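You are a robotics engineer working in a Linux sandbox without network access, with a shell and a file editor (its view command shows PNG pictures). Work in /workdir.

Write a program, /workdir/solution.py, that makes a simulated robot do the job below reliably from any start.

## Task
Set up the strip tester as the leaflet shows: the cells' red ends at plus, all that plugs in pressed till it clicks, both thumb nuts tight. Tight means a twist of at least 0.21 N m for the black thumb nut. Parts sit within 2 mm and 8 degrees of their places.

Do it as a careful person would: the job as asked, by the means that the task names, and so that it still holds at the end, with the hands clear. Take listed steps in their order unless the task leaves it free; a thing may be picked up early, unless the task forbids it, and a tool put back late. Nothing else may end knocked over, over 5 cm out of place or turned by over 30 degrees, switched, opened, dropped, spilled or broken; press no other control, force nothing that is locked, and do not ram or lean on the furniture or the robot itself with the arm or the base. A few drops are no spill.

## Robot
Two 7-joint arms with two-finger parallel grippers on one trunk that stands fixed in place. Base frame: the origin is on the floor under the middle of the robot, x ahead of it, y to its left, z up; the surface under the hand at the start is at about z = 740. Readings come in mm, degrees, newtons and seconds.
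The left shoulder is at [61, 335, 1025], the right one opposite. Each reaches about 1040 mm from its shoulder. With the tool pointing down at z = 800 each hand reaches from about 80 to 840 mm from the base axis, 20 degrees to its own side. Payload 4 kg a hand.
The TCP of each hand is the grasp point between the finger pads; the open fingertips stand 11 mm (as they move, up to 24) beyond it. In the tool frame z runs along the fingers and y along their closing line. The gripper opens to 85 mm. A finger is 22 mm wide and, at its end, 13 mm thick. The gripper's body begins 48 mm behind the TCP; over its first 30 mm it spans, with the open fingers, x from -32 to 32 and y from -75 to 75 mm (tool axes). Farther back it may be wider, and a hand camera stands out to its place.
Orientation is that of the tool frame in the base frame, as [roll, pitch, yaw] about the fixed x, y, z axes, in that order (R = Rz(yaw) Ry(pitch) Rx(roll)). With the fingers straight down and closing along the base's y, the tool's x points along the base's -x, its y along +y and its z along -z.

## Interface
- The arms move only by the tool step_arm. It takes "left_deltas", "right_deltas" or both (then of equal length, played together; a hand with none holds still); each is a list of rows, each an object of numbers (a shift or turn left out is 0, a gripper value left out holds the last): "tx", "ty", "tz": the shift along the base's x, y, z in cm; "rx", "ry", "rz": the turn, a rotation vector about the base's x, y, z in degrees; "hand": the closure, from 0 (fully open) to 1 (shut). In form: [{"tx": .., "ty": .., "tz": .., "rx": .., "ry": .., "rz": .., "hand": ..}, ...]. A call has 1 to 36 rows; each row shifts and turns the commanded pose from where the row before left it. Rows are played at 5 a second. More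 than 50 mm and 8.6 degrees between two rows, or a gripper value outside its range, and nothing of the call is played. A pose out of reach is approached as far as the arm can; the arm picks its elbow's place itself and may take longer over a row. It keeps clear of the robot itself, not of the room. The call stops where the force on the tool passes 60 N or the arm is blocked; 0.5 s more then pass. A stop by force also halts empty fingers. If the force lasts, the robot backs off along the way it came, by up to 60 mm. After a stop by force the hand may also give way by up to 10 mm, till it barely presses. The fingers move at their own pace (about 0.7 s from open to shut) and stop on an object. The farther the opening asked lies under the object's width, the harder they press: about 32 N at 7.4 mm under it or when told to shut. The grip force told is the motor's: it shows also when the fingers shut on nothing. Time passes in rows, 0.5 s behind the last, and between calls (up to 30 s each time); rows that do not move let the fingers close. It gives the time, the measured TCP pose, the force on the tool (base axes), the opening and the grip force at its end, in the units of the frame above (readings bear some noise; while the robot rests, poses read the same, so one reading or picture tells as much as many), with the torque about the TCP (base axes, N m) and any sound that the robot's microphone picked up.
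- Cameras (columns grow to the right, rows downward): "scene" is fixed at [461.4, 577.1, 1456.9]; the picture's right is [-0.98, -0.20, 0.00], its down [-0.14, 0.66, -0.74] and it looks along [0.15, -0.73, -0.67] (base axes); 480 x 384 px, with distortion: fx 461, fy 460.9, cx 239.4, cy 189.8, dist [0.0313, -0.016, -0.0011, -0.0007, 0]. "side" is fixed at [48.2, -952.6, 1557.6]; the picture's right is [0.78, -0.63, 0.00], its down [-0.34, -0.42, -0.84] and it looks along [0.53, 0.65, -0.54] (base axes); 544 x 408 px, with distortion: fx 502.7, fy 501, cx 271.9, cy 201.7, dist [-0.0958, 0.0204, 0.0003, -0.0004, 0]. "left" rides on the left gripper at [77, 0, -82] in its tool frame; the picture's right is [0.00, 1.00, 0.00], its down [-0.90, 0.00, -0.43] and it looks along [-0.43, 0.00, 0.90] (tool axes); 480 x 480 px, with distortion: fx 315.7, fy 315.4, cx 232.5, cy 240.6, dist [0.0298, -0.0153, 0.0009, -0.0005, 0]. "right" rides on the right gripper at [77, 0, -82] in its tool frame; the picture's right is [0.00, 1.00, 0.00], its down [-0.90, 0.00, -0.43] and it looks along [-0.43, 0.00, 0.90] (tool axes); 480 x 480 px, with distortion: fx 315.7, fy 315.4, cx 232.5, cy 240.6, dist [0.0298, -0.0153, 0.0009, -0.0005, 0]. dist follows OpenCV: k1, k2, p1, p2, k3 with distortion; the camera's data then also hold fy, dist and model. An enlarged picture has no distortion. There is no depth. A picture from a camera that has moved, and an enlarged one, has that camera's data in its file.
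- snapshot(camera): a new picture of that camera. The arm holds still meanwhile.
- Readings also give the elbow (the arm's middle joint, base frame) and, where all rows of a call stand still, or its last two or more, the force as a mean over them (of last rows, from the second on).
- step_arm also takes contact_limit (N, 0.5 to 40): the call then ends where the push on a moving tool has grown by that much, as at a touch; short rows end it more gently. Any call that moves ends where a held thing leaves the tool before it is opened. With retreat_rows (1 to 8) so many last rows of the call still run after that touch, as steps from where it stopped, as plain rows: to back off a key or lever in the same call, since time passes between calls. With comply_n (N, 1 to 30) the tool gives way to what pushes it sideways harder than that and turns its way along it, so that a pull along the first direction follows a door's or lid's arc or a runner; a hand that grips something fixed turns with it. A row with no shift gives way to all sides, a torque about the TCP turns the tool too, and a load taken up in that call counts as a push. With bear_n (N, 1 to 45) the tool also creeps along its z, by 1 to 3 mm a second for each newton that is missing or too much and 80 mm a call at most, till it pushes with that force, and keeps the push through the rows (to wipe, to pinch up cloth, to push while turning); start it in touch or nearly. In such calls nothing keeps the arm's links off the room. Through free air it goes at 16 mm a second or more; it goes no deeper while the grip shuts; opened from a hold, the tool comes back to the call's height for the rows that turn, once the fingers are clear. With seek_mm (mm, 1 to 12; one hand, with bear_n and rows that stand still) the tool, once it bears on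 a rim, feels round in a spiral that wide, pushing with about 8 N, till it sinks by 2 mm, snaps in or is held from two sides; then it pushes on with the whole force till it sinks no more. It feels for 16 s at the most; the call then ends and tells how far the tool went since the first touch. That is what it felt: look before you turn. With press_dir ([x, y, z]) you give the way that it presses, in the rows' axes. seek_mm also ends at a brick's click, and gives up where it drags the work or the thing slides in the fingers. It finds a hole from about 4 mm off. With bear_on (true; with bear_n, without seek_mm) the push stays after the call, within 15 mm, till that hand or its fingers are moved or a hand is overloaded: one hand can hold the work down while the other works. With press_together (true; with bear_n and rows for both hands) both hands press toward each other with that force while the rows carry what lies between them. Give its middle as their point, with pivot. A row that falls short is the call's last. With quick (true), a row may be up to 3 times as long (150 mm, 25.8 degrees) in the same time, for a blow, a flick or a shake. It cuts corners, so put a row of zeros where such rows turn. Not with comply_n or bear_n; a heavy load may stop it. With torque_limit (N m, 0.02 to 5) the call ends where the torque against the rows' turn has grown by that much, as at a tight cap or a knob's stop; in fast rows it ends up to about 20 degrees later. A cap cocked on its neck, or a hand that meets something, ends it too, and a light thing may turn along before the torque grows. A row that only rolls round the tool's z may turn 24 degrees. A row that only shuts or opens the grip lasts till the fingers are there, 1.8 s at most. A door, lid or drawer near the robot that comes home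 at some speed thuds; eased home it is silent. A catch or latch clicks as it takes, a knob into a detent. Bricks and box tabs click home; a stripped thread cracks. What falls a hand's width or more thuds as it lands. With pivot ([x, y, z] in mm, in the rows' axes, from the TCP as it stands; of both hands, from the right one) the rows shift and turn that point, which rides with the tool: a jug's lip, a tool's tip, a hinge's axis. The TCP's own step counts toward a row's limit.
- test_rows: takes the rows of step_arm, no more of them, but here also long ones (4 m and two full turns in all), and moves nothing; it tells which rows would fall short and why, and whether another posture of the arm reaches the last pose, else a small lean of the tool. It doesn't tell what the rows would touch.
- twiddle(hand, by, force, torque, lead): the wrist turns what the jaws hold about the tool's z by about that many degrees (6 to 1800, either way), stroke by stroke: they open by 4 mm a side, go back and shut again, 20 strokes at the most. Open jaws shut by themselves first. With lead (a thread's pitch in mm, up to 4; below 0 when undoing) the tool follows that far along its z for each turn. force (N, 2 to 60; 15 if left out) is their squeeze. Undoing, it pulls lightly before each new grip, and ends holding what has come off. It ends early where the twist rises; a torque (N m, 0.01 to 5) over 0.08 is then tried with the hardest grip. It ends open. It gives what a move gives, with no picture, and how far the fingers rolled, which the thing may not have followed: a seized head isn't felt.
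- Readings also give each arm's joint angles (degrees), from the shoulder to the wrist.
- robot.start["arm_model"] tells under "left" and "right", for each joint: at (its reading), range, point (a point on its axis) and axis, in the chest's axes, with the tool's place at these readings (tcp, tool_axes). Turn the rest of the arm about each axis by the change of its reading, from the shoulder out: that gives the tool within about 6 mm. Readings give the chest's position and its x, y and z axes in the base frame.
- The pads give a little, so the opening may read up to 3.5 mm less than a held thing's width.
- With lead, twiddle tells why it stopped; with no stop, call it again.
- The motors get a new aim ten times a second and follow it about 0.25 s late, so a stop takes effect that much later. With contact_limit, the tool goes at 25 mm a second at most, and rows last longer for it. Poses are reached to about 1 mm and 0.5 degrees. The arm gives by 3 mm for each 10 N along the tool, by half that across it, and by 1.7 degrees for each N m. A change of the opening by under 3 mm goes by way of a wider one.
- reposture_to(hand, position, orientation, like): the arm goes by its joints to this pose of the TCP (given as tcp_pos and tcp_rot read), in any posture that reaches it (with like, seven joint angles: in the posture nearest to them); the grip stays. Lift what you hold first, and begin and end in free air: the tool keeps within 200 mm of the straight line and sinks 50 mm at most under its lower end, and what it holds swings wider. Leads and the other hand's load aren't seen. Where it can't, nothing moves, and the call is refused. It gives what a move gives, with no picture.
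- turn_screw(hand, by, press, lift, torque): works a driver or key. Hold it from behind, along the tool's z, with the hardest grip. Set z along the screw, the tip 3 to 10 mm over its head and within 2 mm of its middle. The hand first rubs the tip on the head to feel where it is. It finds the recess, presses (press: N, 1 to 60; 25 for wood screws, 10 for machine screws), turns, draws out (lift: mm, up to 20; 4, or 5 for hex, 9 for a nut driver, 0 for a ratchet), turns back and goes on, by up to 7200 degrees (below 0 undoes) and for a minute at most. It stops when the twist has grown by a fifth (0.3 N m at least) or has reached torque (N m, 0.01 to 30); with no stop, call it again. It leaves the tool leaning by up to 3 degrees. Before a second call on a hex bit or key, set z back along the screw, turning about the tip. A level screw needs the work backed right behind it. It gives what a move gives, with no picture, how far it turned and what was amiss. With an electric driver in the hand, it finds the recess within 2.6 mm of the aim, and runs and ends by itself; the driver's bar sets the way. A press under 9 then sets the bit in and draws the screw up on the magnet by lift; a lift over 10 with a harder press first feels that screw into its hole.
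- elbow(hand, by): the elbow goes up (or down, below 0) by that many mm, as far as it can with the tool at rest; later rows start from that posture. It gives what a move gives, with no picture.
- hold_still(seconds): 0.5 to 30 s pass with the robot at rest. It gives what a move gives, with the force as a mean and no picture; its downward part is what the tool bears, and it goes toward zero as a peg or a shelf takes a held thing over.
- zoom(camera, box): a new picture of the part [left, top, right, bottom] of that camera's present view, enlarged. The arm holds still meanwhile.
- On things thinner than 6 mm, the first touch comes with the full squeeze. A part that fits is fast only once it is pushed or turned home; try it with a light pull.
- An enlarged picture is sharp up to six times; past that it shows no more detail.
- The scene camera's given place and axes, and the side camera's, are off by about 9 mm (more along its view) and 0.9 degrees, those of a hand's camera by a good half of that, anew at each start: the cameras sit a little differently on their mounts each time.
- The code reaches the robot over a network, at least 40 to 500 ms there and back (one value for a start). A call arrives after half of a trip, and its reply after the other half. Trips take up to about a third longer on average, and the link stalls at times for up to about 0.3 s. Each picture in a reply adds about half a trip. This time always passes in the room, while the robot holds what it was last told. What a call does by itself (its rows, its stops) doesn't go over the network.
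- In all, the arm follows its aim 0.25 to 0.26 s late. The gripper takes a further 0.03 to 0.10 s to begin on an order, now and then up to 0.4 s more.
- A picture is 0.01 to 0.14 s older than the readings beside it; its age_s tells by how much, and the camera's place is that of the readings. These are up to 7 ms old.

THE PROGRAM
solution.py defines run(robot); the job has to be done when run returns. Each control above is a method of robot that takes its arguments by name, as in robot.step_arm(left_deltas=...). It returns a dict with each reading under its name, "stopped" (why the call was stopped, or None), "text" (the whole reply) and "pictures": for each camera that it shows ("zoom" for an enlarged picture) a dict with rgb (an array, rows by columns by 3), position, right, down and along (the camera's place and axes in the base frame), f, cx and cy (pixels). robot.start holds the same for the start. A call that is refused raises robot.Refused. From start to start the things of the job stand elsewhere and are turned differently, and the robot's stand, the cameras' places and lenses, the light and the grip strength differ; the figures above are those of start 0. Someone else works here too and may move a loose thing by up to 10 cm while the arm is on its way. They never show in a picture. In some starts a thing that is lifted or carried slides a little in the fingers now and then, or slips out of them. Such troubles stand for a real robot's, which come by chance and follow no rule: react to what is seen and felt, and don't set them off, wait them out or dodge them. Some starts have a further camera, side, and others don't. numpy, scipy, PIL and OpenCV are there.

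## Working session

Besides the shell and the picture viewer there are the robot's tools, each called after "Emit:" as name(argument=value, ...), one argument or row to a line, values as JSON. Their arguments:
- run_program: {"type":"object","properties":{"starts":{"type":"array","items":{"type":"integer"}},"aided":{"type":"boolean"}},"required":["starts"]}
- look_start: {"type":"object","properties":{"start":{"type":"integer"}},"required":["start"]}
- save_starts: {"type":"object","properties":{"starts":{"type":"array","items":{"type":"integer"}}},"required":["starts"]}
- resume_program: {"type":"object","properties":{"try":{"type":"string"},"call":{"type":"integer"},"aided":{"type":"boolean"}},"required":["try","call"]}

Start 0 reads:
t: 0.0
left_tcp_pos: [445.0, 115.6, 1039.6]
left_tcp_rot: [180.0, 0.0, -180.0]
left_contact_force: [0.3, -0.4, 0.0]
left_wrist_torque: [0.01, -0.01, 0.01]
left_gripper_width: 85.2
left_grip_force: 0.1
left_joint angles: [6.9, 21.9, -32.4, 84.1, 11.8, 77.4, 140.1]
left_elbow: [214.8, 319.7, 1415.6]
right_tcp_pos: [488.7, -237.7, 1053.7]
right_tcp_rot: [180.0, 0.1, 179.9]
right_contact_force: [-0.6, 0.7, 0.5]
right_wrist_torque: [-0.01, 0.0, 0.0]
right_gripper_width: 85.1
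right_grip_force: 0.0
right_joint angles: [-27.4, 31.5, -66.6, 81.8, 28.8, 85.1, 141.6]
right_elbow: [246.0, -437.2, 1387.9]
chest position: [0.0, -0.1, 1024.9]
chest axes: [[1.0, -0.0002, 0.0], [0.0002, 1.0, 0.0], [0.0, 0.0, 1.0]]
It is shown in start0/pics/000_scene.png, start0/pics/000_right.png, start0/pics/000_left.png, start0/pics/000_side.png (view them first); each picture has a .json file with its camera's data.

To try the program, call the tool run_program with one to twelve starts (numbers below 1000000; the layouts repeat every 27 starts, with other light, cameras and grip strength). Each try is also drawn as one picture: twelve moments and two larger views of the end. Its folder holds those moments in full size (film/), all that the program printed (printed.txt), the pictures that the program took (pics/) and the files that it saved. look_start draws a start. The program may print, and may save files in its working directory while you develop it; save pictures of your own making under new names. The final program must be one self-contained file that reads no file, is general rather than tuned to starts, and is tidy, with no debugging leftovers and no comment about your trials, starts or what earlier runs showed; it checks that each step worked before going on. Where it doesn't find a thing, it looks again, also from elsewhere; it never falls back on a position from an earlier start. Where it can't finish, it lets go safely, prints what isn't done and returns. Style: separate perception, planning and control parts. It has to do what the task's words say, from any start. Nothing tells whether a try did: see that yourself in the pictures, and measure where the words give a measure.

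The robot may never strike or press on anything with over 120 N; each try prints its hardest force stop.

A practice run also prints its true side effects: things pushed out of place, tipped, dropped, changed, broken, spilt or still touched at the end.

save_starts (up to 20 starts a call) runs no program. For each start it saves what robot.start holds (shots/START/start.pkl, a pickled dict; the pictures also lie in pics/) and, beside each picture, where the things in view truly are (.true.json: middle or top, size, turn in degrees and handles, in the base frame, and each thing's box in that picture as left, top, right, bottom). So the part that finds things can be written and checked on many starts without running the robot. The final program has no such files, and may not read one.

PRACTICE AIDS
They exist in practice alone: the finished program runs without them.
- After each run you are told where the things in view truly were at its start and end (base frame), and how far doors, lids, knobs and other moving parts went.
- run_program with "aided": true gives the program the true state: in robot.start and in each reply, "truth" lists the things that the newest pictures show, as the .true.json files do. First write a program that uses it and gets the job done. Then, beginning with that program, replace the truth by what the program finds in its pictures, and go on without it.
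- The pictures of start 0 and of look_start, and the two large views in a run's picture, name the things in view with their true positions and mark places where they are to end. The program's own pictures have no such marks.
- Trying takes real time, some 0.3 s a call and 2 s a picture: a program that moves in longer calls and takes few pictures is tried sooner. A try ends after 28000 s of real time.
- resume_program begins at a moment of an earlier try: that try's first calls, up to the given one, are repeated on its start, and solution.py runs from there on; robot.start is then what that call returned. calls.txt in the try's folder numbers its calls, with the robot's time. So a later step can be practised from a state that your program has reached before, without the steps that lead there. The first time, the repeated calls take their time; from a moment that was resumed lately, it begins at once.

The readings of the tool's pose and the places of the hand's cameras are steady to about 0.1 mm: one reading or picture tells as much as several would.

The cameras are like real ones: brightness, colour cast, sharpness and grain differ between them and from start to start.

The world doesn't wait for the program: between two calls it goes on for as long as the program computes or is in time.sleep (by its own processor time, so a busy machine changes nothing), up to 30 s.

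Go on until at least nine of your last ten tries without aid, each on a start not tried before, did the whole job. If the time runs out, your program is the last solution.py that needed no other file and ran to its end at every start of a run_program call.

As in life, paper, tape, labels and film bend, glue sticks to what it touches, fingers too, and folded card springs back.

```bash
cd /workdir; ls -laR . | head -60; cat start0/pics/*.json; nproc; free -g
```

```text
.:
total 16
drwxr-xr-x  4 agent agent 4096 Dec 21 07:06 .
drwxr-xr-x 22 root  root  4096 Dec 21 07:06 ..
drwxr-xr-x  2 agent agent 4096 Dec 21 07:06 pics
drwxr-xr-x  3 agent agent 4096 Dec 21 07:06 start0

./pics:
total 8
drwxr-xr-x 2 agent agent 4096 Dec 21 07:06 .
drwxr-xr-x 4 agent agent 4096 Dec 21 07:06 ..

./start0:
total 12
drwxr-xr-x 3 agent agent 4096 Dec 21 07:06 .
drwxr-xr-x 4 agent agent 4096 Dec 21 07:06 ..
drwxr-xr-x 2 agent agent 4096 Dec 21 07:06 pics

./start0/pics:
total 1308
drwxr-xr-x 2 agent agent   4096 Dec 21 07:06 .
drwxr-xr-x 3 agent agent   4096 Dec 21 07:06 ..
-rw-r--r-- 1 agent agent    269 Jan  1  1970 000_left.json
-rw-r--r-- 1 agent agent 351946 Jan  1  1970 000_left.png
-rw-r--r-- 1 agent agent    270 Jan  1  1970 000_right.json
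-rw-r--r-- 1 agent agent 325451 Jan  1  1970 000_right.png
-rw-r--r-- 1 agent agent    276 Jan  1  1970 000_scene.json
-rw-r--r-- 1 agent agent 298319 Jan  1  1970 000_scene.png
-rw-r--r-- 1 agent agent    275 Jan  1  1970 000_side.json
-rw-r--r-- 1 agent agent 334045 Jan  1  1970 000_side.png
{"position": [368.6, 115.4, 1120.9], "right": [0.0009, 1.0, -0.0], "down": [0.903, -0.0008, 0.4296], "along": [0.4296, -0.0005, -0.903], "f": 315.7, "cx": 232.5, "cy": 240.6, "fy": 315.4, "dist": [0.0298, -0.0153, 0.0009, -0.0005, 0], "model": "radial", "age_s": 0.094}{"position": [411.9, -236.7, 1134.5], "right": [0.0023, 1.0, -0.0], "down": [0.9024, -0.002, 0.4309], "along": [0.4309, -0.001, -0.9024], "f": 315.7, "cx": 232.5, "cy": 240.6, "fy": 315.4, "dist": [0.0298, -0.0153, 0.0009, -0.0005, 0], "model": "radial", "age_s": 0.084}{"position": [461.4, 577.1, 1456.9], "right": [-0.9792, -0.2028, 0.0], "down": [-0.1362, 0.6577, -0.7408], "along": [0.1503, -0.7254, -0.6717], "f": 461.0, "cx": 239.4, "cy": 189.8, "fy": 460.9, "dist": [0.0313, -0.016, -0.0011, -0.0007, 0], "model": "radial", "age_s": 0.083}{"position": [48.2, -952.6, 1557.6], "right": [0.7771, -0.6293, 0.0], "down": [-0.3419, -0.4221, -0.8396], "along": [0.5284, 0.6525, -0.5432], "f": 502.7, "cx": 271.9, "cy": 201.7, "fy": 501.0, "dist": [-0.0958, 0.0204, 0.0003, -0.0004, 0], "model": "radial", "age_s": 0.087}2
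               total        used        free      shared  buff/cache   available
Mem:               3           0           3           0           0           3
Swap:              0           0           0
```

View /workdir/start0/pics/000_scene.png

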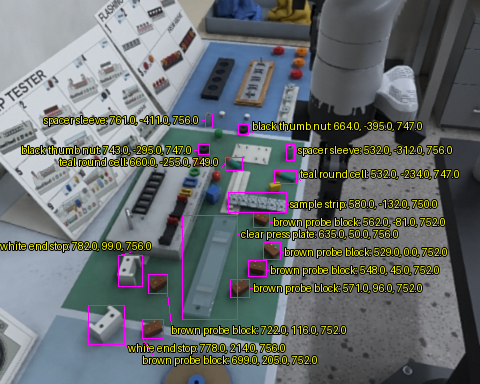

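View /workdir/start0/pics/000_right.png

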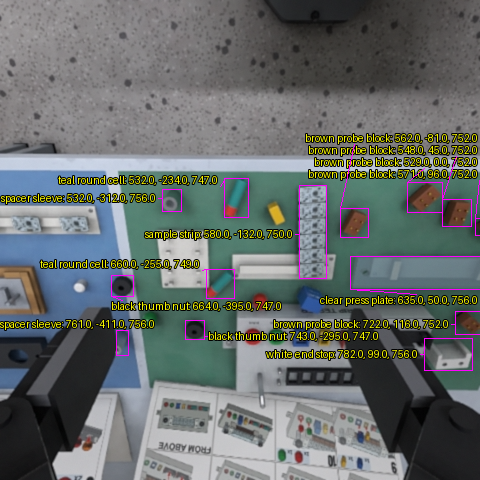

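View /workdir/start0/pics/000_left.png

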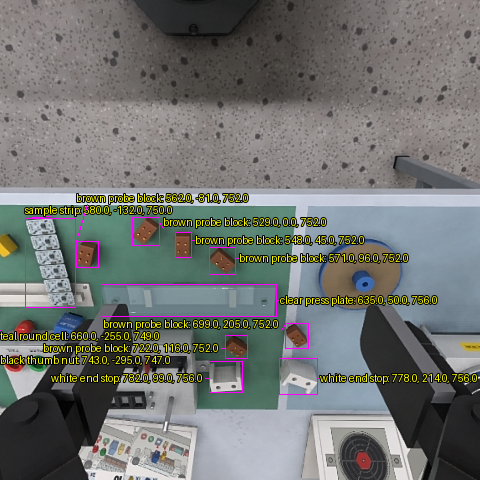

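View /workdir/start0/pics/000_side.png

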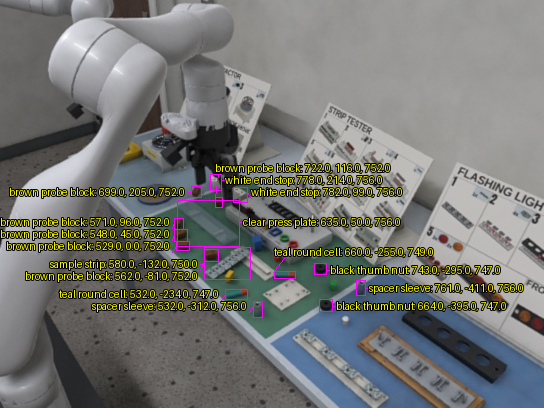

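Emit:
save_starts(
  starts=[0,1,2,3,4,5,6,7,8,9,10,11,12,13,14,15,16,17,18,19],
)

```text
shots/0: start.pkl, pics/000_scene.true.json, pics/000_right.true.json, pics/000_left.true.json, pics/000_side.true.json
shots/1: start.pkl, pics/000_scene.true.json, pics/000_right.true.json, pics/000_left.true.json, pics/000_side.true.json
shots/2: start.pkl, pics/000_scene.true.json, pics/000_right.true.json, pics/000_left.true.json, pics/000_side.true.json
shots/3: start.pkl, pics/000_scene.true.json, pics/000_right.true.json, pics/000_left.true.json, pics/000_side.true.json
shots/4: start.pkl, pics/000_scene.true.json, pics/000_right.true.json, pics/000_left.true.json, pics/000_side.true.json
shots/5: start.pkl, pics/000_scene.true.json, pics/000_right.true.json, pics/000_left.true.json, pics/000_side.true.json
shots/6: start.pkl, pics/000_scene.true.json, pics/000_right.true.json, pics/000_left.true.json, pics/000_side.true.json
shots/7: start.pkl, pics/000_scene.true.json, pics/000_right.true.json, pics/000_left.true.json, pics/000_side.true.json
shots/8: start.pkl, pics/000_scene.true.json, pics/000_right.true.json, pics/000_left.true.json, pics/000_side.true.json
shots/9: start.pkl, pics/000_scene.true.json, pics/000_right.true.json, pics/000_left.true.json, pics/000_side.true.json
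shots/10: start.pkl, pics/000_scene.true.json, pics/000_right.true.json, pics/000_left.true.json, pics/000_side.true.json
shots/11: start.pkl, pics/000_scene.true.json, pics/000_right.true.json, pics/000_left.true.json, pics/000_side.true.json
shots/12: start.pkl, pics/000_scene.true.json, pics/000_right.true.json, pics/000_left.true.json, pics/000_side.true.json
shots/13: start.pkl, pics/000_scene.true.json, pics/000_right.true.json, pics/000_left.true.json, pics/000_side.true.json
shots/14: start.pkl, pics/000_scene.true.json, pics/000_right.true.json, pics/000_left.true.json, pics/000_side.true.json
shots/15: start.pkl, pics/000_scene.true.json, pics/000_right.true.json, pics/000_left.true.json, pics/000_side.true.json
shots/16: start.pkl, pics/000_scene.true.json, pics/000_right.true.json, pics/000_left.true.json, pics/000_side.true.json
shots/17: start.pkl, pics/000_scene.true.json, pics/000_right.true.json, pics/000_left.true.json, pics/000_side.true.json
shots/18: start.pkl, pics/000_scene.true.json, pics/000_right.true.json, pics/000_left.true.json, pics/000_side.true.json
shots/19: start.pkl, pics/000_scene.true.json, pics/000_right.true.json, pics/000_left.true.json, pics/000_side.true.json
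```

```bash
cd /workdir; ls -la shots/0 shots/0/pics; cat shots/0/pics/000_scene.true.json; echo; python3 -c "
import pickle
d=pickle.load(open('shots/0/start.pkl','rb'))
for k,v in d.items():
    if k=='pictures':
        for c,p in v.items(): print(c,{a:(b if a!='rgb' else b.shape) for a,b in p.items()})
    else: print(k,repr(v))
"; python3 -V; python3 -c "import cv2,scipy,numpy;print(cv2.__version__,scipy.__version__,numpy.__version__)"; pip list 2>/dev/null
```

```text
shots/0:
total 2560
drwxr-xr-x  3 agent agent    4096 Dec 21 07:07 .
drwxr-xr-x 22 agent agent    4096 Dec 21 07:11 ..
drwxr-xr-x  2 agent agent    4096 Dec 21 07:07 pics
-rw-r--r--  1 agent agent 2606702 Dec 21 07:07 start.pkl

shots/0/pics:
total 1240
drwxr-xr-x 2 agent agent   4096 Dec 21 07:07 .
drwxr-xr-x 3 agent agent   4096 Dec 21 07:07 ..
-rw-r--r-- 1 agent agent    269 Jan  1  1970 000_left.json
-rw-r--r-- 1 agent agent 330029 Jan  1  1970 000_left.png
-rw-r--r-- 1 agent agent   2696 Jan  1  1970 000_left.true.json
-rw-r--r-- 1 agent agent    270 Jan  1  1970 000_right.json
-rw-r--r-- 1 agent agent 306075 Jan  1  1970 000_right.png
-rw-r--r-- 1 agent agent   2759 Jan  1  1970 000_right.true.json
-rw-r--r-- 1 agent agent    276 Jan  1  1970 000_scene.json
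-rw-r--r-- 1 agent agent 271206 Jan  1  1970 000_scene.png
-rw-r--r-- 1 agent agent   2816 Jan  1  1970 000_scene.true.json
-rw-r--r-- 1 agent agent    275 Jan  1  1970 000_side.json
-rw-r--r-- 1 agent agent 315261 Jan  1  1970 000_side.png
-rw-r--r-- 1 agent agent   2817 Jan  1  1970 000_side.true.json
{"time_s": 0.0, "things": [{"name": "white end stop", "centre": [778.0, 214.0, 756.0], "size": [28.0, 48.0, 32.0], "yaw": 156.0, "tilt": 0, "foot_top_z": [740.0, 772.0], "box": [88, 305, 124, 344]}, {"name": "spacer sleeve", "centre": [532.0, -312.0, 756.0], "size": [18.0, 17.0, 33.0], "yaw": -16.0, "tilt": 0, "foot_top_z": [740.0, 773.0], "box": [286, 144, 294, 160]}, {"name": "white end stop", "centre": [782.0, 99.0, 756.0], "size": [28.0, 48.0, 32.0], "yaw": 6.0, "tilt": 0, "foot_top_z": [740.0, 772.0], "box": [118, 255, 142, 286]}, {"name": "spacer sleeve", "centre": [761.0, -411.0, 756.0], "size": [18.0, 17.0, 33.0], "yaw": -145.0, "tilt": 0, "foot_top_z": [740.0, 773.0], "box": [205, 113, 212, 127]}, {"name": "sample strip", "centre": [580.0, -132.0, 750.0], "size": [126.0, 34.0, 6.0], "yaw": -176.0, "tilt": 6, "foot_top_z": [740.0, 760.0], "box": [228, 192, 286, 212]}, {"name": "clear press plate", "centre": [635.0, 50.0, 756.0], "size": [238.0, 48.0, 8.0], "yaw": -90.0, "tilt": 0, "foot_top_z": [752.0, 760.0], "box": [182, 215, 237, 319]}, {"name": "brown probe block", "centre": [571.0, 96.0, 752.0], "size": [18.0, 30.0, 25.0], "yaw": 136.0, "tilt": 0, "foot_top_z": [740.0, 765.0], "box": [230, 279, 249, 297]}, {"name": "brown probe block", "centre": [529.0, 0.0, 752.0], "size": [18.0, 30.0, 25.0], "yaw": 50.0, "tilt": 0, "foot_top_z": [740.0, 765.0], "box": [263, 242, 280, 259]}, {"name": "brown probe block", "centre": [548.0, 45.0, 752.0], "size": [18.0, 30.0, 25.0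], "yaw": -94.0, "tilt": 0, "foot_top_z": [740.0, 765.0], "box": [248, 260, 266, 276]}, {"name": "brown probe block", "centre": [722.0, 116.0, 752.0], "size": [18.0, 30.0, 25.0], "yaw": -39.0, "tilt": 0, "foot_top_z": [740.0, 765.0], "box": [148, 274, 167, 293]}, {"name": "brown probe block", "centre": [699.0, 205.0, 752.0], "size": [18.0, 30.0, 25.0], "yaw": -53.0, "tilt": 0, "foot_top_z": [740.0, 765.0], "box": [142, 319, 163, 338]}, {"name": "brown probe block", "centre": [562.0, -81.0, 752.0], "size": [18.0, 30.0, 25.0], "yaw": 69.0, "tilt": 0, "foot_top_z": [740.0, 765.0], "box": [253, 212, 269, 227]}, {"name": "black thumb nut", "centre": [743.0, -295.0, 747.0], "size": [28.0, 28.0, 15.0], "yaw": -114.0, "tilt": 0, "foot_top_z": [740.0, 755.0], "box": [198, 144, 209, 154]}, {"name": "black thumb nut", "centre": [664.0, -395.0, 747.0], "size": [28.0, 28.0, 15.0], "yaw": 160.0, "tilt": 0, "foot_top_z": [740.0, 755.0], "box": [238, 124, 248, 134]}, {"name": "teal round cell", "centre": [532.0, -234.0, 747.0], "size": [50.0, 14.0, 14.0], "yaw": -21.0, "tilt": 0, "foot_top_z": [740.0, 754.0], "box": [274, 170, 296, 183]}, {"name": "teal round cell", "centre": [660.0, -255.0, 749.0], "size": [50.0, 14.0, 14.0], "yaw": -39.0, "tilt": 13, "foot_top_z": [738.0, 759.0], "box": [225, 157, 242, 170]}]}
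stopped None
text 't: 0.0\nleft_tcp_pos: [445.0, 115.6, 1039.6]\nleft_tcp_rot: [180.0, 0.0, -180.0]\nleft_contact_force: [0.3, -0.4, 0.0]\nleft_wrist_torque: [0.01, -0.01, 0.01]\nleft_gripper_width: 85.2\nleft_grip_force: 0.1\nleft_joint angles: [6.9, 21.9, -32.4, 84.1, 11.8, 77.4, 140.1]\nleft_elbow: [214.8, 319.7, 1415.6]\nright_tcp_pos: [488.7, -237.7, 1053.7]\nright_tcp_rot: [180.0, 0.1, 179.9]\nright_contact_force: [-0.6, 0.7, 0.5]\nright_wrist_torque: [-0.01, 0.0, 0.0]\nright_gripper_width: 85.1\nright_grip_force: 0.0\nright_joint angles: [-27.4, 31.5, -66.6, 81.8, 28.8, 85.1, 141.6]\nright_elbow: [246.0, -437.2, 1387.9]\nchest position: [0.0, -0.1, 1024.9]\nchest axes: [[1.0, -0.0002, 0.0], [0.0002, 1.0, 0.0], [0.0, 0.0, 1.0]]'
t 0.0
left_tcp_pos [445.0, 115.6, 1039.6]
left_tcp_rot [180.0, 0.0, -180.0]
left_contact_force [0.3, -0.4, 0.0]
left_wrist_torque [0.01, -0.01, 0.01]
left_gripper_width 85.2
left_grip_force 0.1
left_joint angles [6.9, 21.9, -32.4, 84.1, 11.8, 77.4, 140.1]
left_elbow [214.8, 319.7, 1415.6]
right_tcp_pos [488.7, -237.7, 1053.7]
right_tcp_rot [180.0, 0.1, 179.9]
right_contact_force [-0.6, 0.7, 0.5]
right_wrist_torque [-0.01, 0.0, 0.0]
right_gripper_width 85.1
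right_grip_force 0.0
right_joint angles [-27.4, 31.5, -66.6, 81.8, 28.8, 85.1, 141.6]
right_elbow [246.0, -437.2, 1387.9]
chest position [0.0, -0.1, 1024.9]
chest axes [[1.0, -0.0002, 0.0], [0.0002, 1.0, 0.0], [0.0, 0.0, 1.0]]
scene {'position': array([ 461.4,  577.1, 1456.9]), 'right': array([-0.9792, -0.2028,  0.    ]), 'down': array([-0.1362,  0.6577, -0.7408]), 'along': array([ 0.1503, -0.7254, -0.6717]), 'f': 461.0, 'cx': 239.4, 'cy': 189.8, 'fy': 460.9, 'dist': array([ 0.0313, -0.016 , -0.0011, -0.0007,  0.    ]), 'model': 'radial', 'age_s': 0.083, 'rgb': (384, 480, 3)}
right {'position': array([ 411.9, -236.7, 1134.5]), 'right': array([ 0.0023,  1.    , -0.    ]), 'down': array([ 0.9024, -0.002 ,  0.4309]), 'along': array([ 0.4309, -0.001 , -0.9024]), 'f': 315.7, 'cx': 232.5, 'cy': 240.6, 'fy': 315.4, 'dist': array([ 0.0298, -0.0153,  0.0009, -0.0005,  0.    ]), 'model': 'radial', 'age_s': 0.084, 'rgb': (480, 480, 3)}
left {'position': array([ 368.6,  115.4, 1120.9]), 'right': array([ 9.e-04,  1.e+00, -0.e+00]), 'down': array([ 9.030e-01, -8.000e-04,  4.296e-01]), 'along': array([ 4.296e-01, -5.000e-04, -9.030e-01]), 'f': 315.7, 'cx': 232.5, 'cy': 240.6, 'fy': 315.4, 'dist': array([ 0.0298, -0.0153,  0.0009, -0.0005,  0.    ]), 'model': 'radial', 'age_s': 0.094, 'rgb': (480, 480, 3)}
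side {'position': array([  48.2, -952.6, 1557.6]), 'right': array([ 0.7771, -0.6293,  0.    ]), 'down': array([-0.3419, -0.4221, -0.8396]), 'along': array([ 0.5284,  0.6525, -0.5432]), 'f': 502.7, 'cx': 271.9, 'cy': 201.7, 'fy': 501.0, 'dist': array([-0.0958,  0.0204,  0.0003, -0.0004,  0.    ]), 'model': 'radial', 'age_s': 0.087, 'rgb': (408, 544, 3)}
arm_model {'left': {'at': [6.86, 21.93, -32.37, 84.06, 11.83, 77.42, 140.1], 'range': [[-175.0, 175.0], [-126.0, 126.0], [-175.0, 175.0], [2.0, 145.0], [-175.0, 175.0], [-117.0, 117.0], [-175.0, 175.0]], 'point': [[60.0, 330.0, -128.4], [60.6, 335.3, 0.0], [139.4, 332.3, 195.2], [213.7, 317.9, 391.6], [365.9, 182.4, 347.5], [445.0, 115.9, 324.4], [445.0, 115.8, 157.0]], 'axis': [[0.0, 0.0, -1.0], [0.1194, 0.9929, 0.0], [0.3708, -0.0446, 0.9276], [0.594, 0.7792, -0.2], [0.7485, -0.6264, -0.2177], [0.6418, 0.7669, 0.0002], [0.0001, 0.0001, -1.0]], 'slides': [False, False, False, False, False, False, False], 'tcp': [445.0, 115.8, 14.9], 'tool_axes': [[-1.0, 0.0004, -0.0001], [0.0004, 1.0, 0.0001], [0.0001, 0.0001, -1.0]]}, 'right': {'at': [-27.39, 31.47, -66.61, 81.85, 28.77, 85.1, 141.58], 'range': [[-175.0, 175.0], [-126.0, 126.0], [-175.0, 175.0], [2.0, 145.0], [-175.0, 175.0], [-117.0, 117.0], [-175.0, 175.0]], 'point': [[60.0, -330.0, -128.4], [57.5, -334.8, 0.0], [152.1, -391.0, 179.4], [246.3, -436.9, 361.9], [405.9, -303.5, 347.5], [488.6, -237.9, 338.5], [488.7, -237.7, 171.1]], 'axis': [[0.0, 0.0, 1.0], [0.4601, 0.8879, 0.0], [-0.4635, 0.2402, -0.8529], [-0.5124, 0.7127, 0.4791], [-0.7813, -0.6184, 0.0842], [-0.6206, 0.7841, -0.0005], [-0.0013, -0.0003, 1.0]], 'slides': [False, False, False, False, False, False, False], 'tcp': [488.9, -237.6, 29.0], 'tool_axes': [[-1.0, 0.001, -0.0013], [0.001, 1.0, 0.0004], [0.0013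, 0.0003, -1.0]]}}
Python 3.13.15
4.12.0 1.16.1 2.3.5
```

Emit:
save_starts(
  starts=[20,21,22,23,24,25,26,27,28,54],
)

```text
shots/20: start.pkl, pics/000_scene.true.json, pics/000_right.true.json, pics/000_left.true.json, pics/000_side.true.json
shots/21: start.pkl, pics/000_scene.true.json, pics/000_right.true.json, pics/000_left.true.json, pics/000_side.true.json
shots/22: start.pkl, pics/000_scene.true.json, pics/000_right.true.json, pics/000_left.true.json, pics/000_side.true.json
shots/23: start.pkl, pics/000_scene.true.json, pics/000_right.true.json, pics/000_left.true.json, pics/000_side.true.json
shots/24: start.pkl, pics/000_scene.true.json, pics/000_right.true.json, pics/000_left.true.json, pics/000_side.true.json
shots/25: start.pkl, pics/000_scene.true.json, pics/000_right.true.json, pics/000_left.true.json, pics/000_side.true.json
shots/26: start.pkl, pics/000_scene.true.json, pics/000_right.true.json, pics/000_left.true.json, pics/000_side.true.json
shots/27: start.pkl, pics/000_scene.true.json, pics/000_right.true.json, pics/000_left.true.json, pics/000_side.true.json
shots/28: start.pkl, pics/000_scene.true.json, pics/000_right.true.json, pics/000_left.true.json, pics/000_side.true.json
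shots/54: start.pkl, pics/000_scene.true.json, pics/000_right.true.json, pics/000_left.true.json, pics/000_side.true.json
```

```bash
cd /workdir; mkdir -p v; cat > montage.py <<'E'
import sys,cv2,numpy as np
def montage(files,out,cols,scale=1.0,labels=None):
    ims=[cv2.imread(f) if isinstance(f,str) else f for f in files]
    ims=[cv2.resize(i,None,fx=scale,fy=scale,interpolation=cv2.INTER_AREA if scale<1 else cv2.INTER_CUBIC) for i in ims]
    h=max(i.shape[0] for i in ims);w=max(i.shape[1] for i in ims)
    rows=(len(ims)+cols-1)//cols
    M=np.zeros((rows*h,cols*w,3),np.uint8)
    for k,i in enumerate(ims):
        r,c=divmod(k,cols);M[r*h:r*h+i.shape[0],c*w:c*w+i.shape[1]]=i
        if labels: cv2.putText(M,str(labels[k]),(c*w+4,r*h+18),0,0.6,(0,255,255),2)
    cv2.imwrite(out,M)
if __name__=='__main__':
    montage(sys.argv[4:],sys.argv[1],int(sys.argv[2]),float(sys.argv[3]),[f.split('/')[-1] for f in sys.argv[4:]])
E
python3 -c "
from montage import *
montage([f'shots/{i}/pics/000_scene.png' for i in range(12)],'v/a.png',4,1.0,list(range(12)))
montage([f'shots/{i}/pics/000_scene.png' for i in range(12,27)],'v/b.png',4,1.0,list(range(12,27)))
"; ls shots/*/pics/000_side.png | wc -l
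```

```text
30
```

View /workdir/v/a.png

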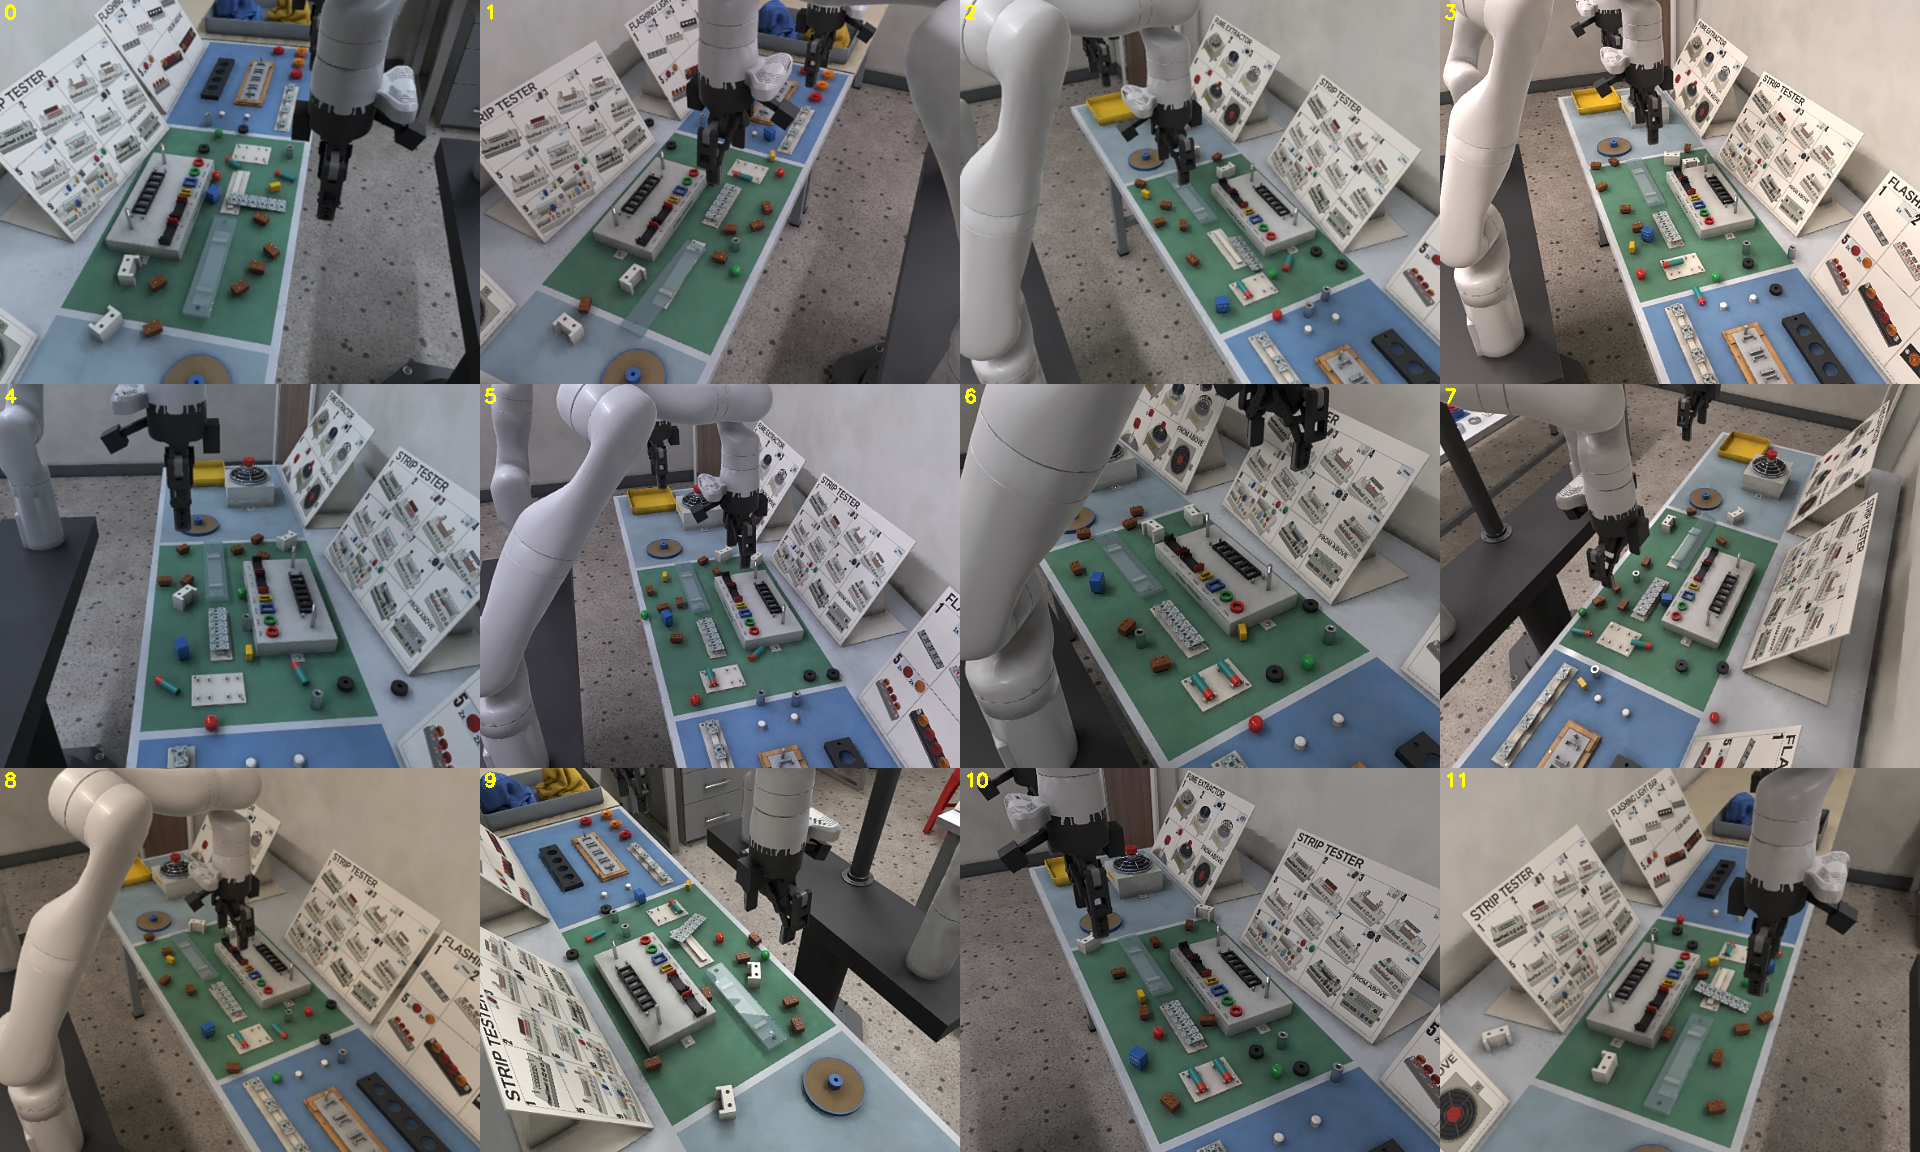

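View /workdir/v/b.png

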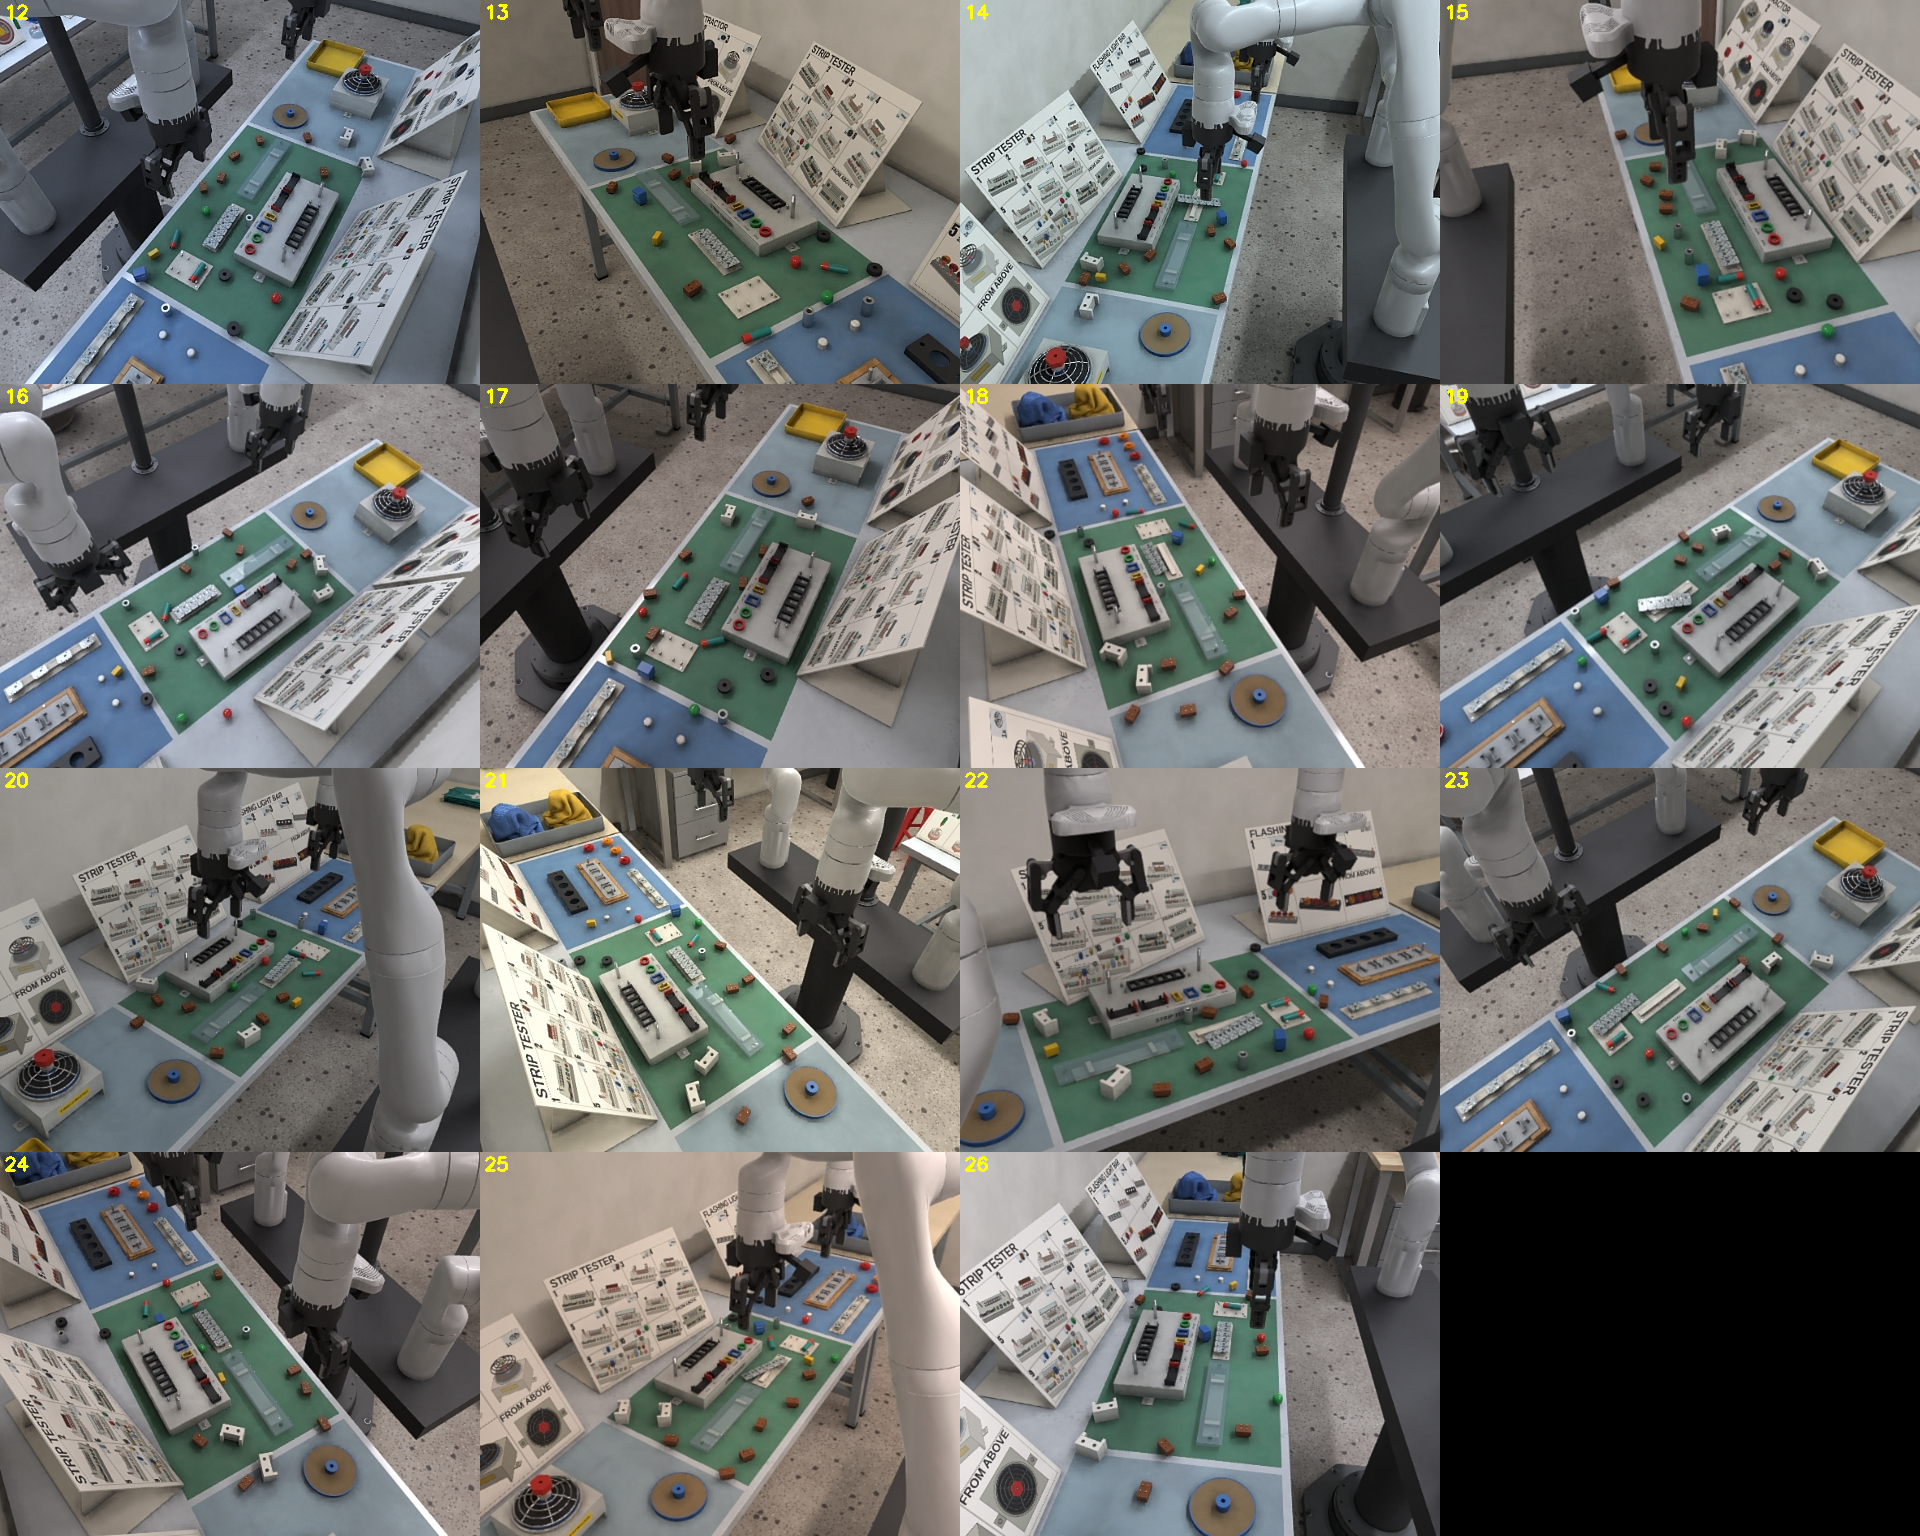

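```bash
cd /workdir; cat > solution.py <<'E'
import numpy as np, pickle
from scipy.spatial.transform import Rotation as Rot
def R_of(r): return Rot.from_euler('xyz',r,degrees=True).as_matrix()
def run(robot):
    st=robot.start
    print(st.get('truth'))
    def go(hand,p,R,grip=None):
        nonlocal st
        p0=np.array(st[hand+'_tcp_pos']);R0=R_of(st[hand+'_tcp_rot'])
        d=np.array(p)-p0; w=Rot.from_matrix(R@R0.T).as_rotvec(degrees=True)
        n=int(max(np.linalg.norm(d)/40,np.linalg.norm(w)/8,1))+1
        row=dict(tx=d[0]/n/10,ty=d[1]/n/10,tz=d[2]/n/10,rx=w[0]/n,ry=w[1]/n,rz=w[2]/n)
        if grip is not None: row['hand']=grip
        st=robot.step_arm(**{hand+'_deltas':[row]*n})
        print(st['text'],list(st['pictures']))
    D=R_of([180,0,180])
    go('left',[500,300,1040],D)
    go('right',[700,-100,1000],Rot.from_euler('y',-25,degrees=True).as_matrix()@D)
    s=robot.snapshot(camera='right')
    print(s['text'],s.keys())
    z=robot.zoom(camera='right',box=[60,60,420,420])
    print(z['text'],{k:v for k,v in z['pictures']['zoom'].items() if k!='rgb'},z['pictures']['zoom']['rgb'].shape)
    for r in range(3):
        for c in range(4):
            robot.zoom(camera='right',box=[c*110,60+r*100,c*110+140,60+r*100+140])
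E
```

```text
(no output)
```

Emit:
run_program(
  starts=[0],
  aided=true,
)

```text
start 0: the program ran to its end; ended at 8 s after 16 calls; force stops 0; side effects: none; picture: runs/003_start0/film.png
truly, at the start (base frame, mm): white end stop middle [778.0, 214.0, 756.0], turned 156.0 degrees; spacer sleeve middle [532.0, -312.0, 756.0], turned -16.0 degrees; white end stop middle [782.0, 99.0, 756.0], turned 6.0 degrees; spacer sleeve middle [761.0, -411.0, 756.0], turned -145.0 degrees; sample strip middle [580.0, -132.0, 750.0], turned -176.0 degrees; clear press plate middle [635.0, 50.0, 756.0], turned -90.0 degrees; brown probe block middle [571.0, 96.0, 752.0], turned 136.0 degrees; brown probe block middle [529.0, 0.0, 752.0], turned 50.0 degrees; brown probe block middle [548.0, 45.0, 752.0], turned -94.0 degrees; brown probe block middle [722.0, 116.0, 752.0], turned -39.0 degrees; brown probe block middle [699.0, 205.0, 752.0], turned -53.0 degrees; brown probe block middle [562.0, -81.0, 752.0], turned 69.0 degrees; black thumb nut middle [743.0, -295.0, 747.0], turned -114.0 degrees; black thumb nut middle [664.0, -395.0, 747.0], turned 160.0 degrees; teal round cell middle [532.0, -234.0, 747.0], turned -21.0 degrees; teal round cell middle [660.0, -255.0, 749.0], turned -39.0 degrees
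truly, at the end (base frame, mm): white end stop middle [778.0, 214.0, 756.0], turned 156.0 degrees; spacer sleeve middle [532.0, -312.0, 756.0], turned -16.0 degrees; white end stop middle [782.0, 99.0, 756.0], turned 6.0 degrees; spacer sleeve middle [761.0, -411.0, 756.0], turned -145.0 degrees; sample strip middle [580.0, -132.0, 750.0], turned -176.0 degrees; clear press plate middle [635.0, 50.0, 756.0], turned -90.0 degrees; brown probe block middle [571.0, 96.0, 752.0], turned 136.0 degrees; brown probe block middle [529.0, 0.0, 752.0], turned 50.0 degrees; brown probe block middle [548.0, 45.0, 752.0], turned -94.0 degrees; brown probe block middle [722.0, 116.0, 752.0], turned -39.0 degrees; brown probe block middle [699.0, 205.0, 752.0], turned -53.0 degrees; brown probe block middle [562.0, -81.0, 752.0], turned 69.0 degrees; black thumb nut middle [743.0, -295.0, 747.0], turned -114.0 degrees; black thumb nut middle [664.0, -395.0, 747.0], turned 160.0 degrees; teal round cell middle [532.0, -234.0, 747.0], turned -21.0 degrees; teal round cell middle [660.0, -255.0, 749.0], turned -39.0 degrees
z': [740.0, 765.0]}, {'name': 'black thumb nut', 'centre': [743.0, -295.0, 747.0], 'size': [28.0, 28.0, 15.0], 'yaw': -114.0, 'tilt': 0, 'foot_top_z': [740.0, 755.0]}, {'name': 'black thumb nut', 'centre': [664.0, -395.0, 747.0], 'size': [28.0, 28.0, 15.0], 'yaw': 160.0, 'tilt': 0, 'foot_top_z': [740.0, 755.0]}, {'name': 'teal round cell', 'centre': [532.0, -234.0, 747.0], 'size': [50.0, 14.0, 14.0], 'yaw': -21.0, 'tilt': 0, 'foot_top_z': [740.0, 754.0]}, {'name': 'teal round cell', 'centre': [660.0, -255.0, 749.0], 'size': [50.0, 14.0, 14.0], 'yaw': -39.0, 'tilt': 13, 'foot_top_z': [738.0, 759.0]}]
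t: 2.4
left_tcp_pos: [500.2, 298.7, 1040.5]
left_tcp_rot: [180.0, 0.0, 179.9]
left_contact_force: [-0.2, 0.4, 1.0]
left_wrist_torque: [0.0, 0.0, -0.02]
left_gripper_width: 85.2
left_grip_force: 0.1
left_joint angles: [-16.0, 21.4, -29.0, 83.9, 10.5, 77.3, 166.4]
left_elbow: [200.7, 377.2, 1416.7]
right_tcp_pos: [488.7, -237.8, 1053.7]
right_tcp_rot: [180.0, 0.1, 179.9]
right_contact_force: [-0.3, 0.6, 0.0]
right_wrist_torque: [0.02, 0.04, -0.02]
right_gripper_width: 85.1
right_grip_force: 0.0
right_joint angles: [-27.4, 31.5, -66.6, 81.9, 28.8, 85.1, 141.6]
right_elbow: [246.0, -437.2, 1387.9]
left joints allow a turn about the tool's z of: [10.0, -360.0]
chest position: [0.0, -0.1, 1024.9]
chest axes: [[1.0, 0.0, 0.0], [0.0, 1.0, 0.0], [0.0, 0.0, 1.0]] []
t: 4.5
left_tcp_pos: [500.1, 298.9, 1040.3]
left_tcp_rot: [180.0, 0.0, -180.0]
left_contact_force: [1.7, -0.5, -0.1]
left_wrist_torque: [-0.02, 0.02, -0.05]
left_gripper_width: 85.2
left_grip_force: 0.1
left_joint angles: [-16.0, 21.4, -29.0, 83.9, 10.5, 77.3, 166.4]
left_elbow: [200.7, 377.2, 1416.7]
right_tcp_pos: [700.3, -99.0, 1000.3]
right_tcp_rot: [179.9, 24.6, 179.8]
right_contact_force: [0.1, 0.2, 0.0]
right_wrist_torque: [0.0, -0.01, 0.0]
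right_gripper_width: 85.1
right_grip_force: 0.0
right_joint angles: [1.6, 46.2, -50.2, 65.3, 53.3, 66.2, 128.1]
right_elbow: [360.3, -329.8, 1321.6]
right joints allow a turn about the tool's z of: [360.0, -50.0]
chest position: [0.0, -0.1, 1024.9]
chest axes: [[1.0, 0.0, 0.0], [0.0, 1.0, 0.0], [0.0, 0.0, 1.0]] []
taken dict_keys(['stopped', 'text', 'taken', 'truth', 'pictures'])
1.34 times; it has an f, cx and cy of its own {'position': array([ 596.6,  -98.2, 1041.3]), 'right': array([0.0036, 1.    , 0.0026]), 'down': array([ 0.6393, -0.0043,  0.7689]), 'along': array([ 0.7689, -0.0011, -0.6393]), 'f': 423.8, 'cx': 229.8, 'cy': 241.1, 'age_s': 0.078} (480, 480, 3)
```

```bash
cd /workdir; ls runs/003_start0 runs/003_start0/*; cat runs/003_start0/calls.txt
```

```text
runs/003_start0/calls.txt
runs/003_start0/film.png
runs/003_start0/printed.txt
runs/003_start0/solution.py

runs/003_start0:
calls.txt
film
film.png
pics
printed.txt
solution.py

runs/003_start0/film:
00_0s.png
01_0s.png
02_0s.png
03_5s.png
04_5s.png
05_5s.png
06_5s.png
07_5s.png
08_5s.png
09_8s.png
10_8s.png
11_8s.png

runs/003_start0/pics:
000_left.json
000_left.png
000_right.json
000_right.png
000_scene.json
000_scene.png
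000_side.json
000_side.png
003_right.json
003_right.png
004_zoom.json
004_zoom.png
006_zoom.json
006_zoom.png
007_zoom.json
007_zoom.png
008_zoom.json
008_zoom.png
009_zoom.json
009_zoom.png
010_zoom.json
010_zoom.png
011_zoom.json
011_zoom.png
012_zoom.json
012_zoom.png
013_zoom.json
013_zoom.png
014_zoom.json
014_zoom.png
015_zoom.json
015_zoom.png
016_zoom.json
016_zoom.png
017_zoom.json
017_zoom.png
1 2.4 s step_arm
2 4.5 s step_arm
3 4.7 s snapshot
4 5.0 s zoom
5 5.3 s zoom
6 5.6 s zoom
7 5.8 s zoom
8 6.0 s zoom
9 6.3 s zoom
10 6.6 s zoom
11 6.8 s zoom
12 7.1 s zoom
13 7.5 s zoom
14 7.7 s zoom
15 8.0 s zoom
16 8.2 s zoom
```

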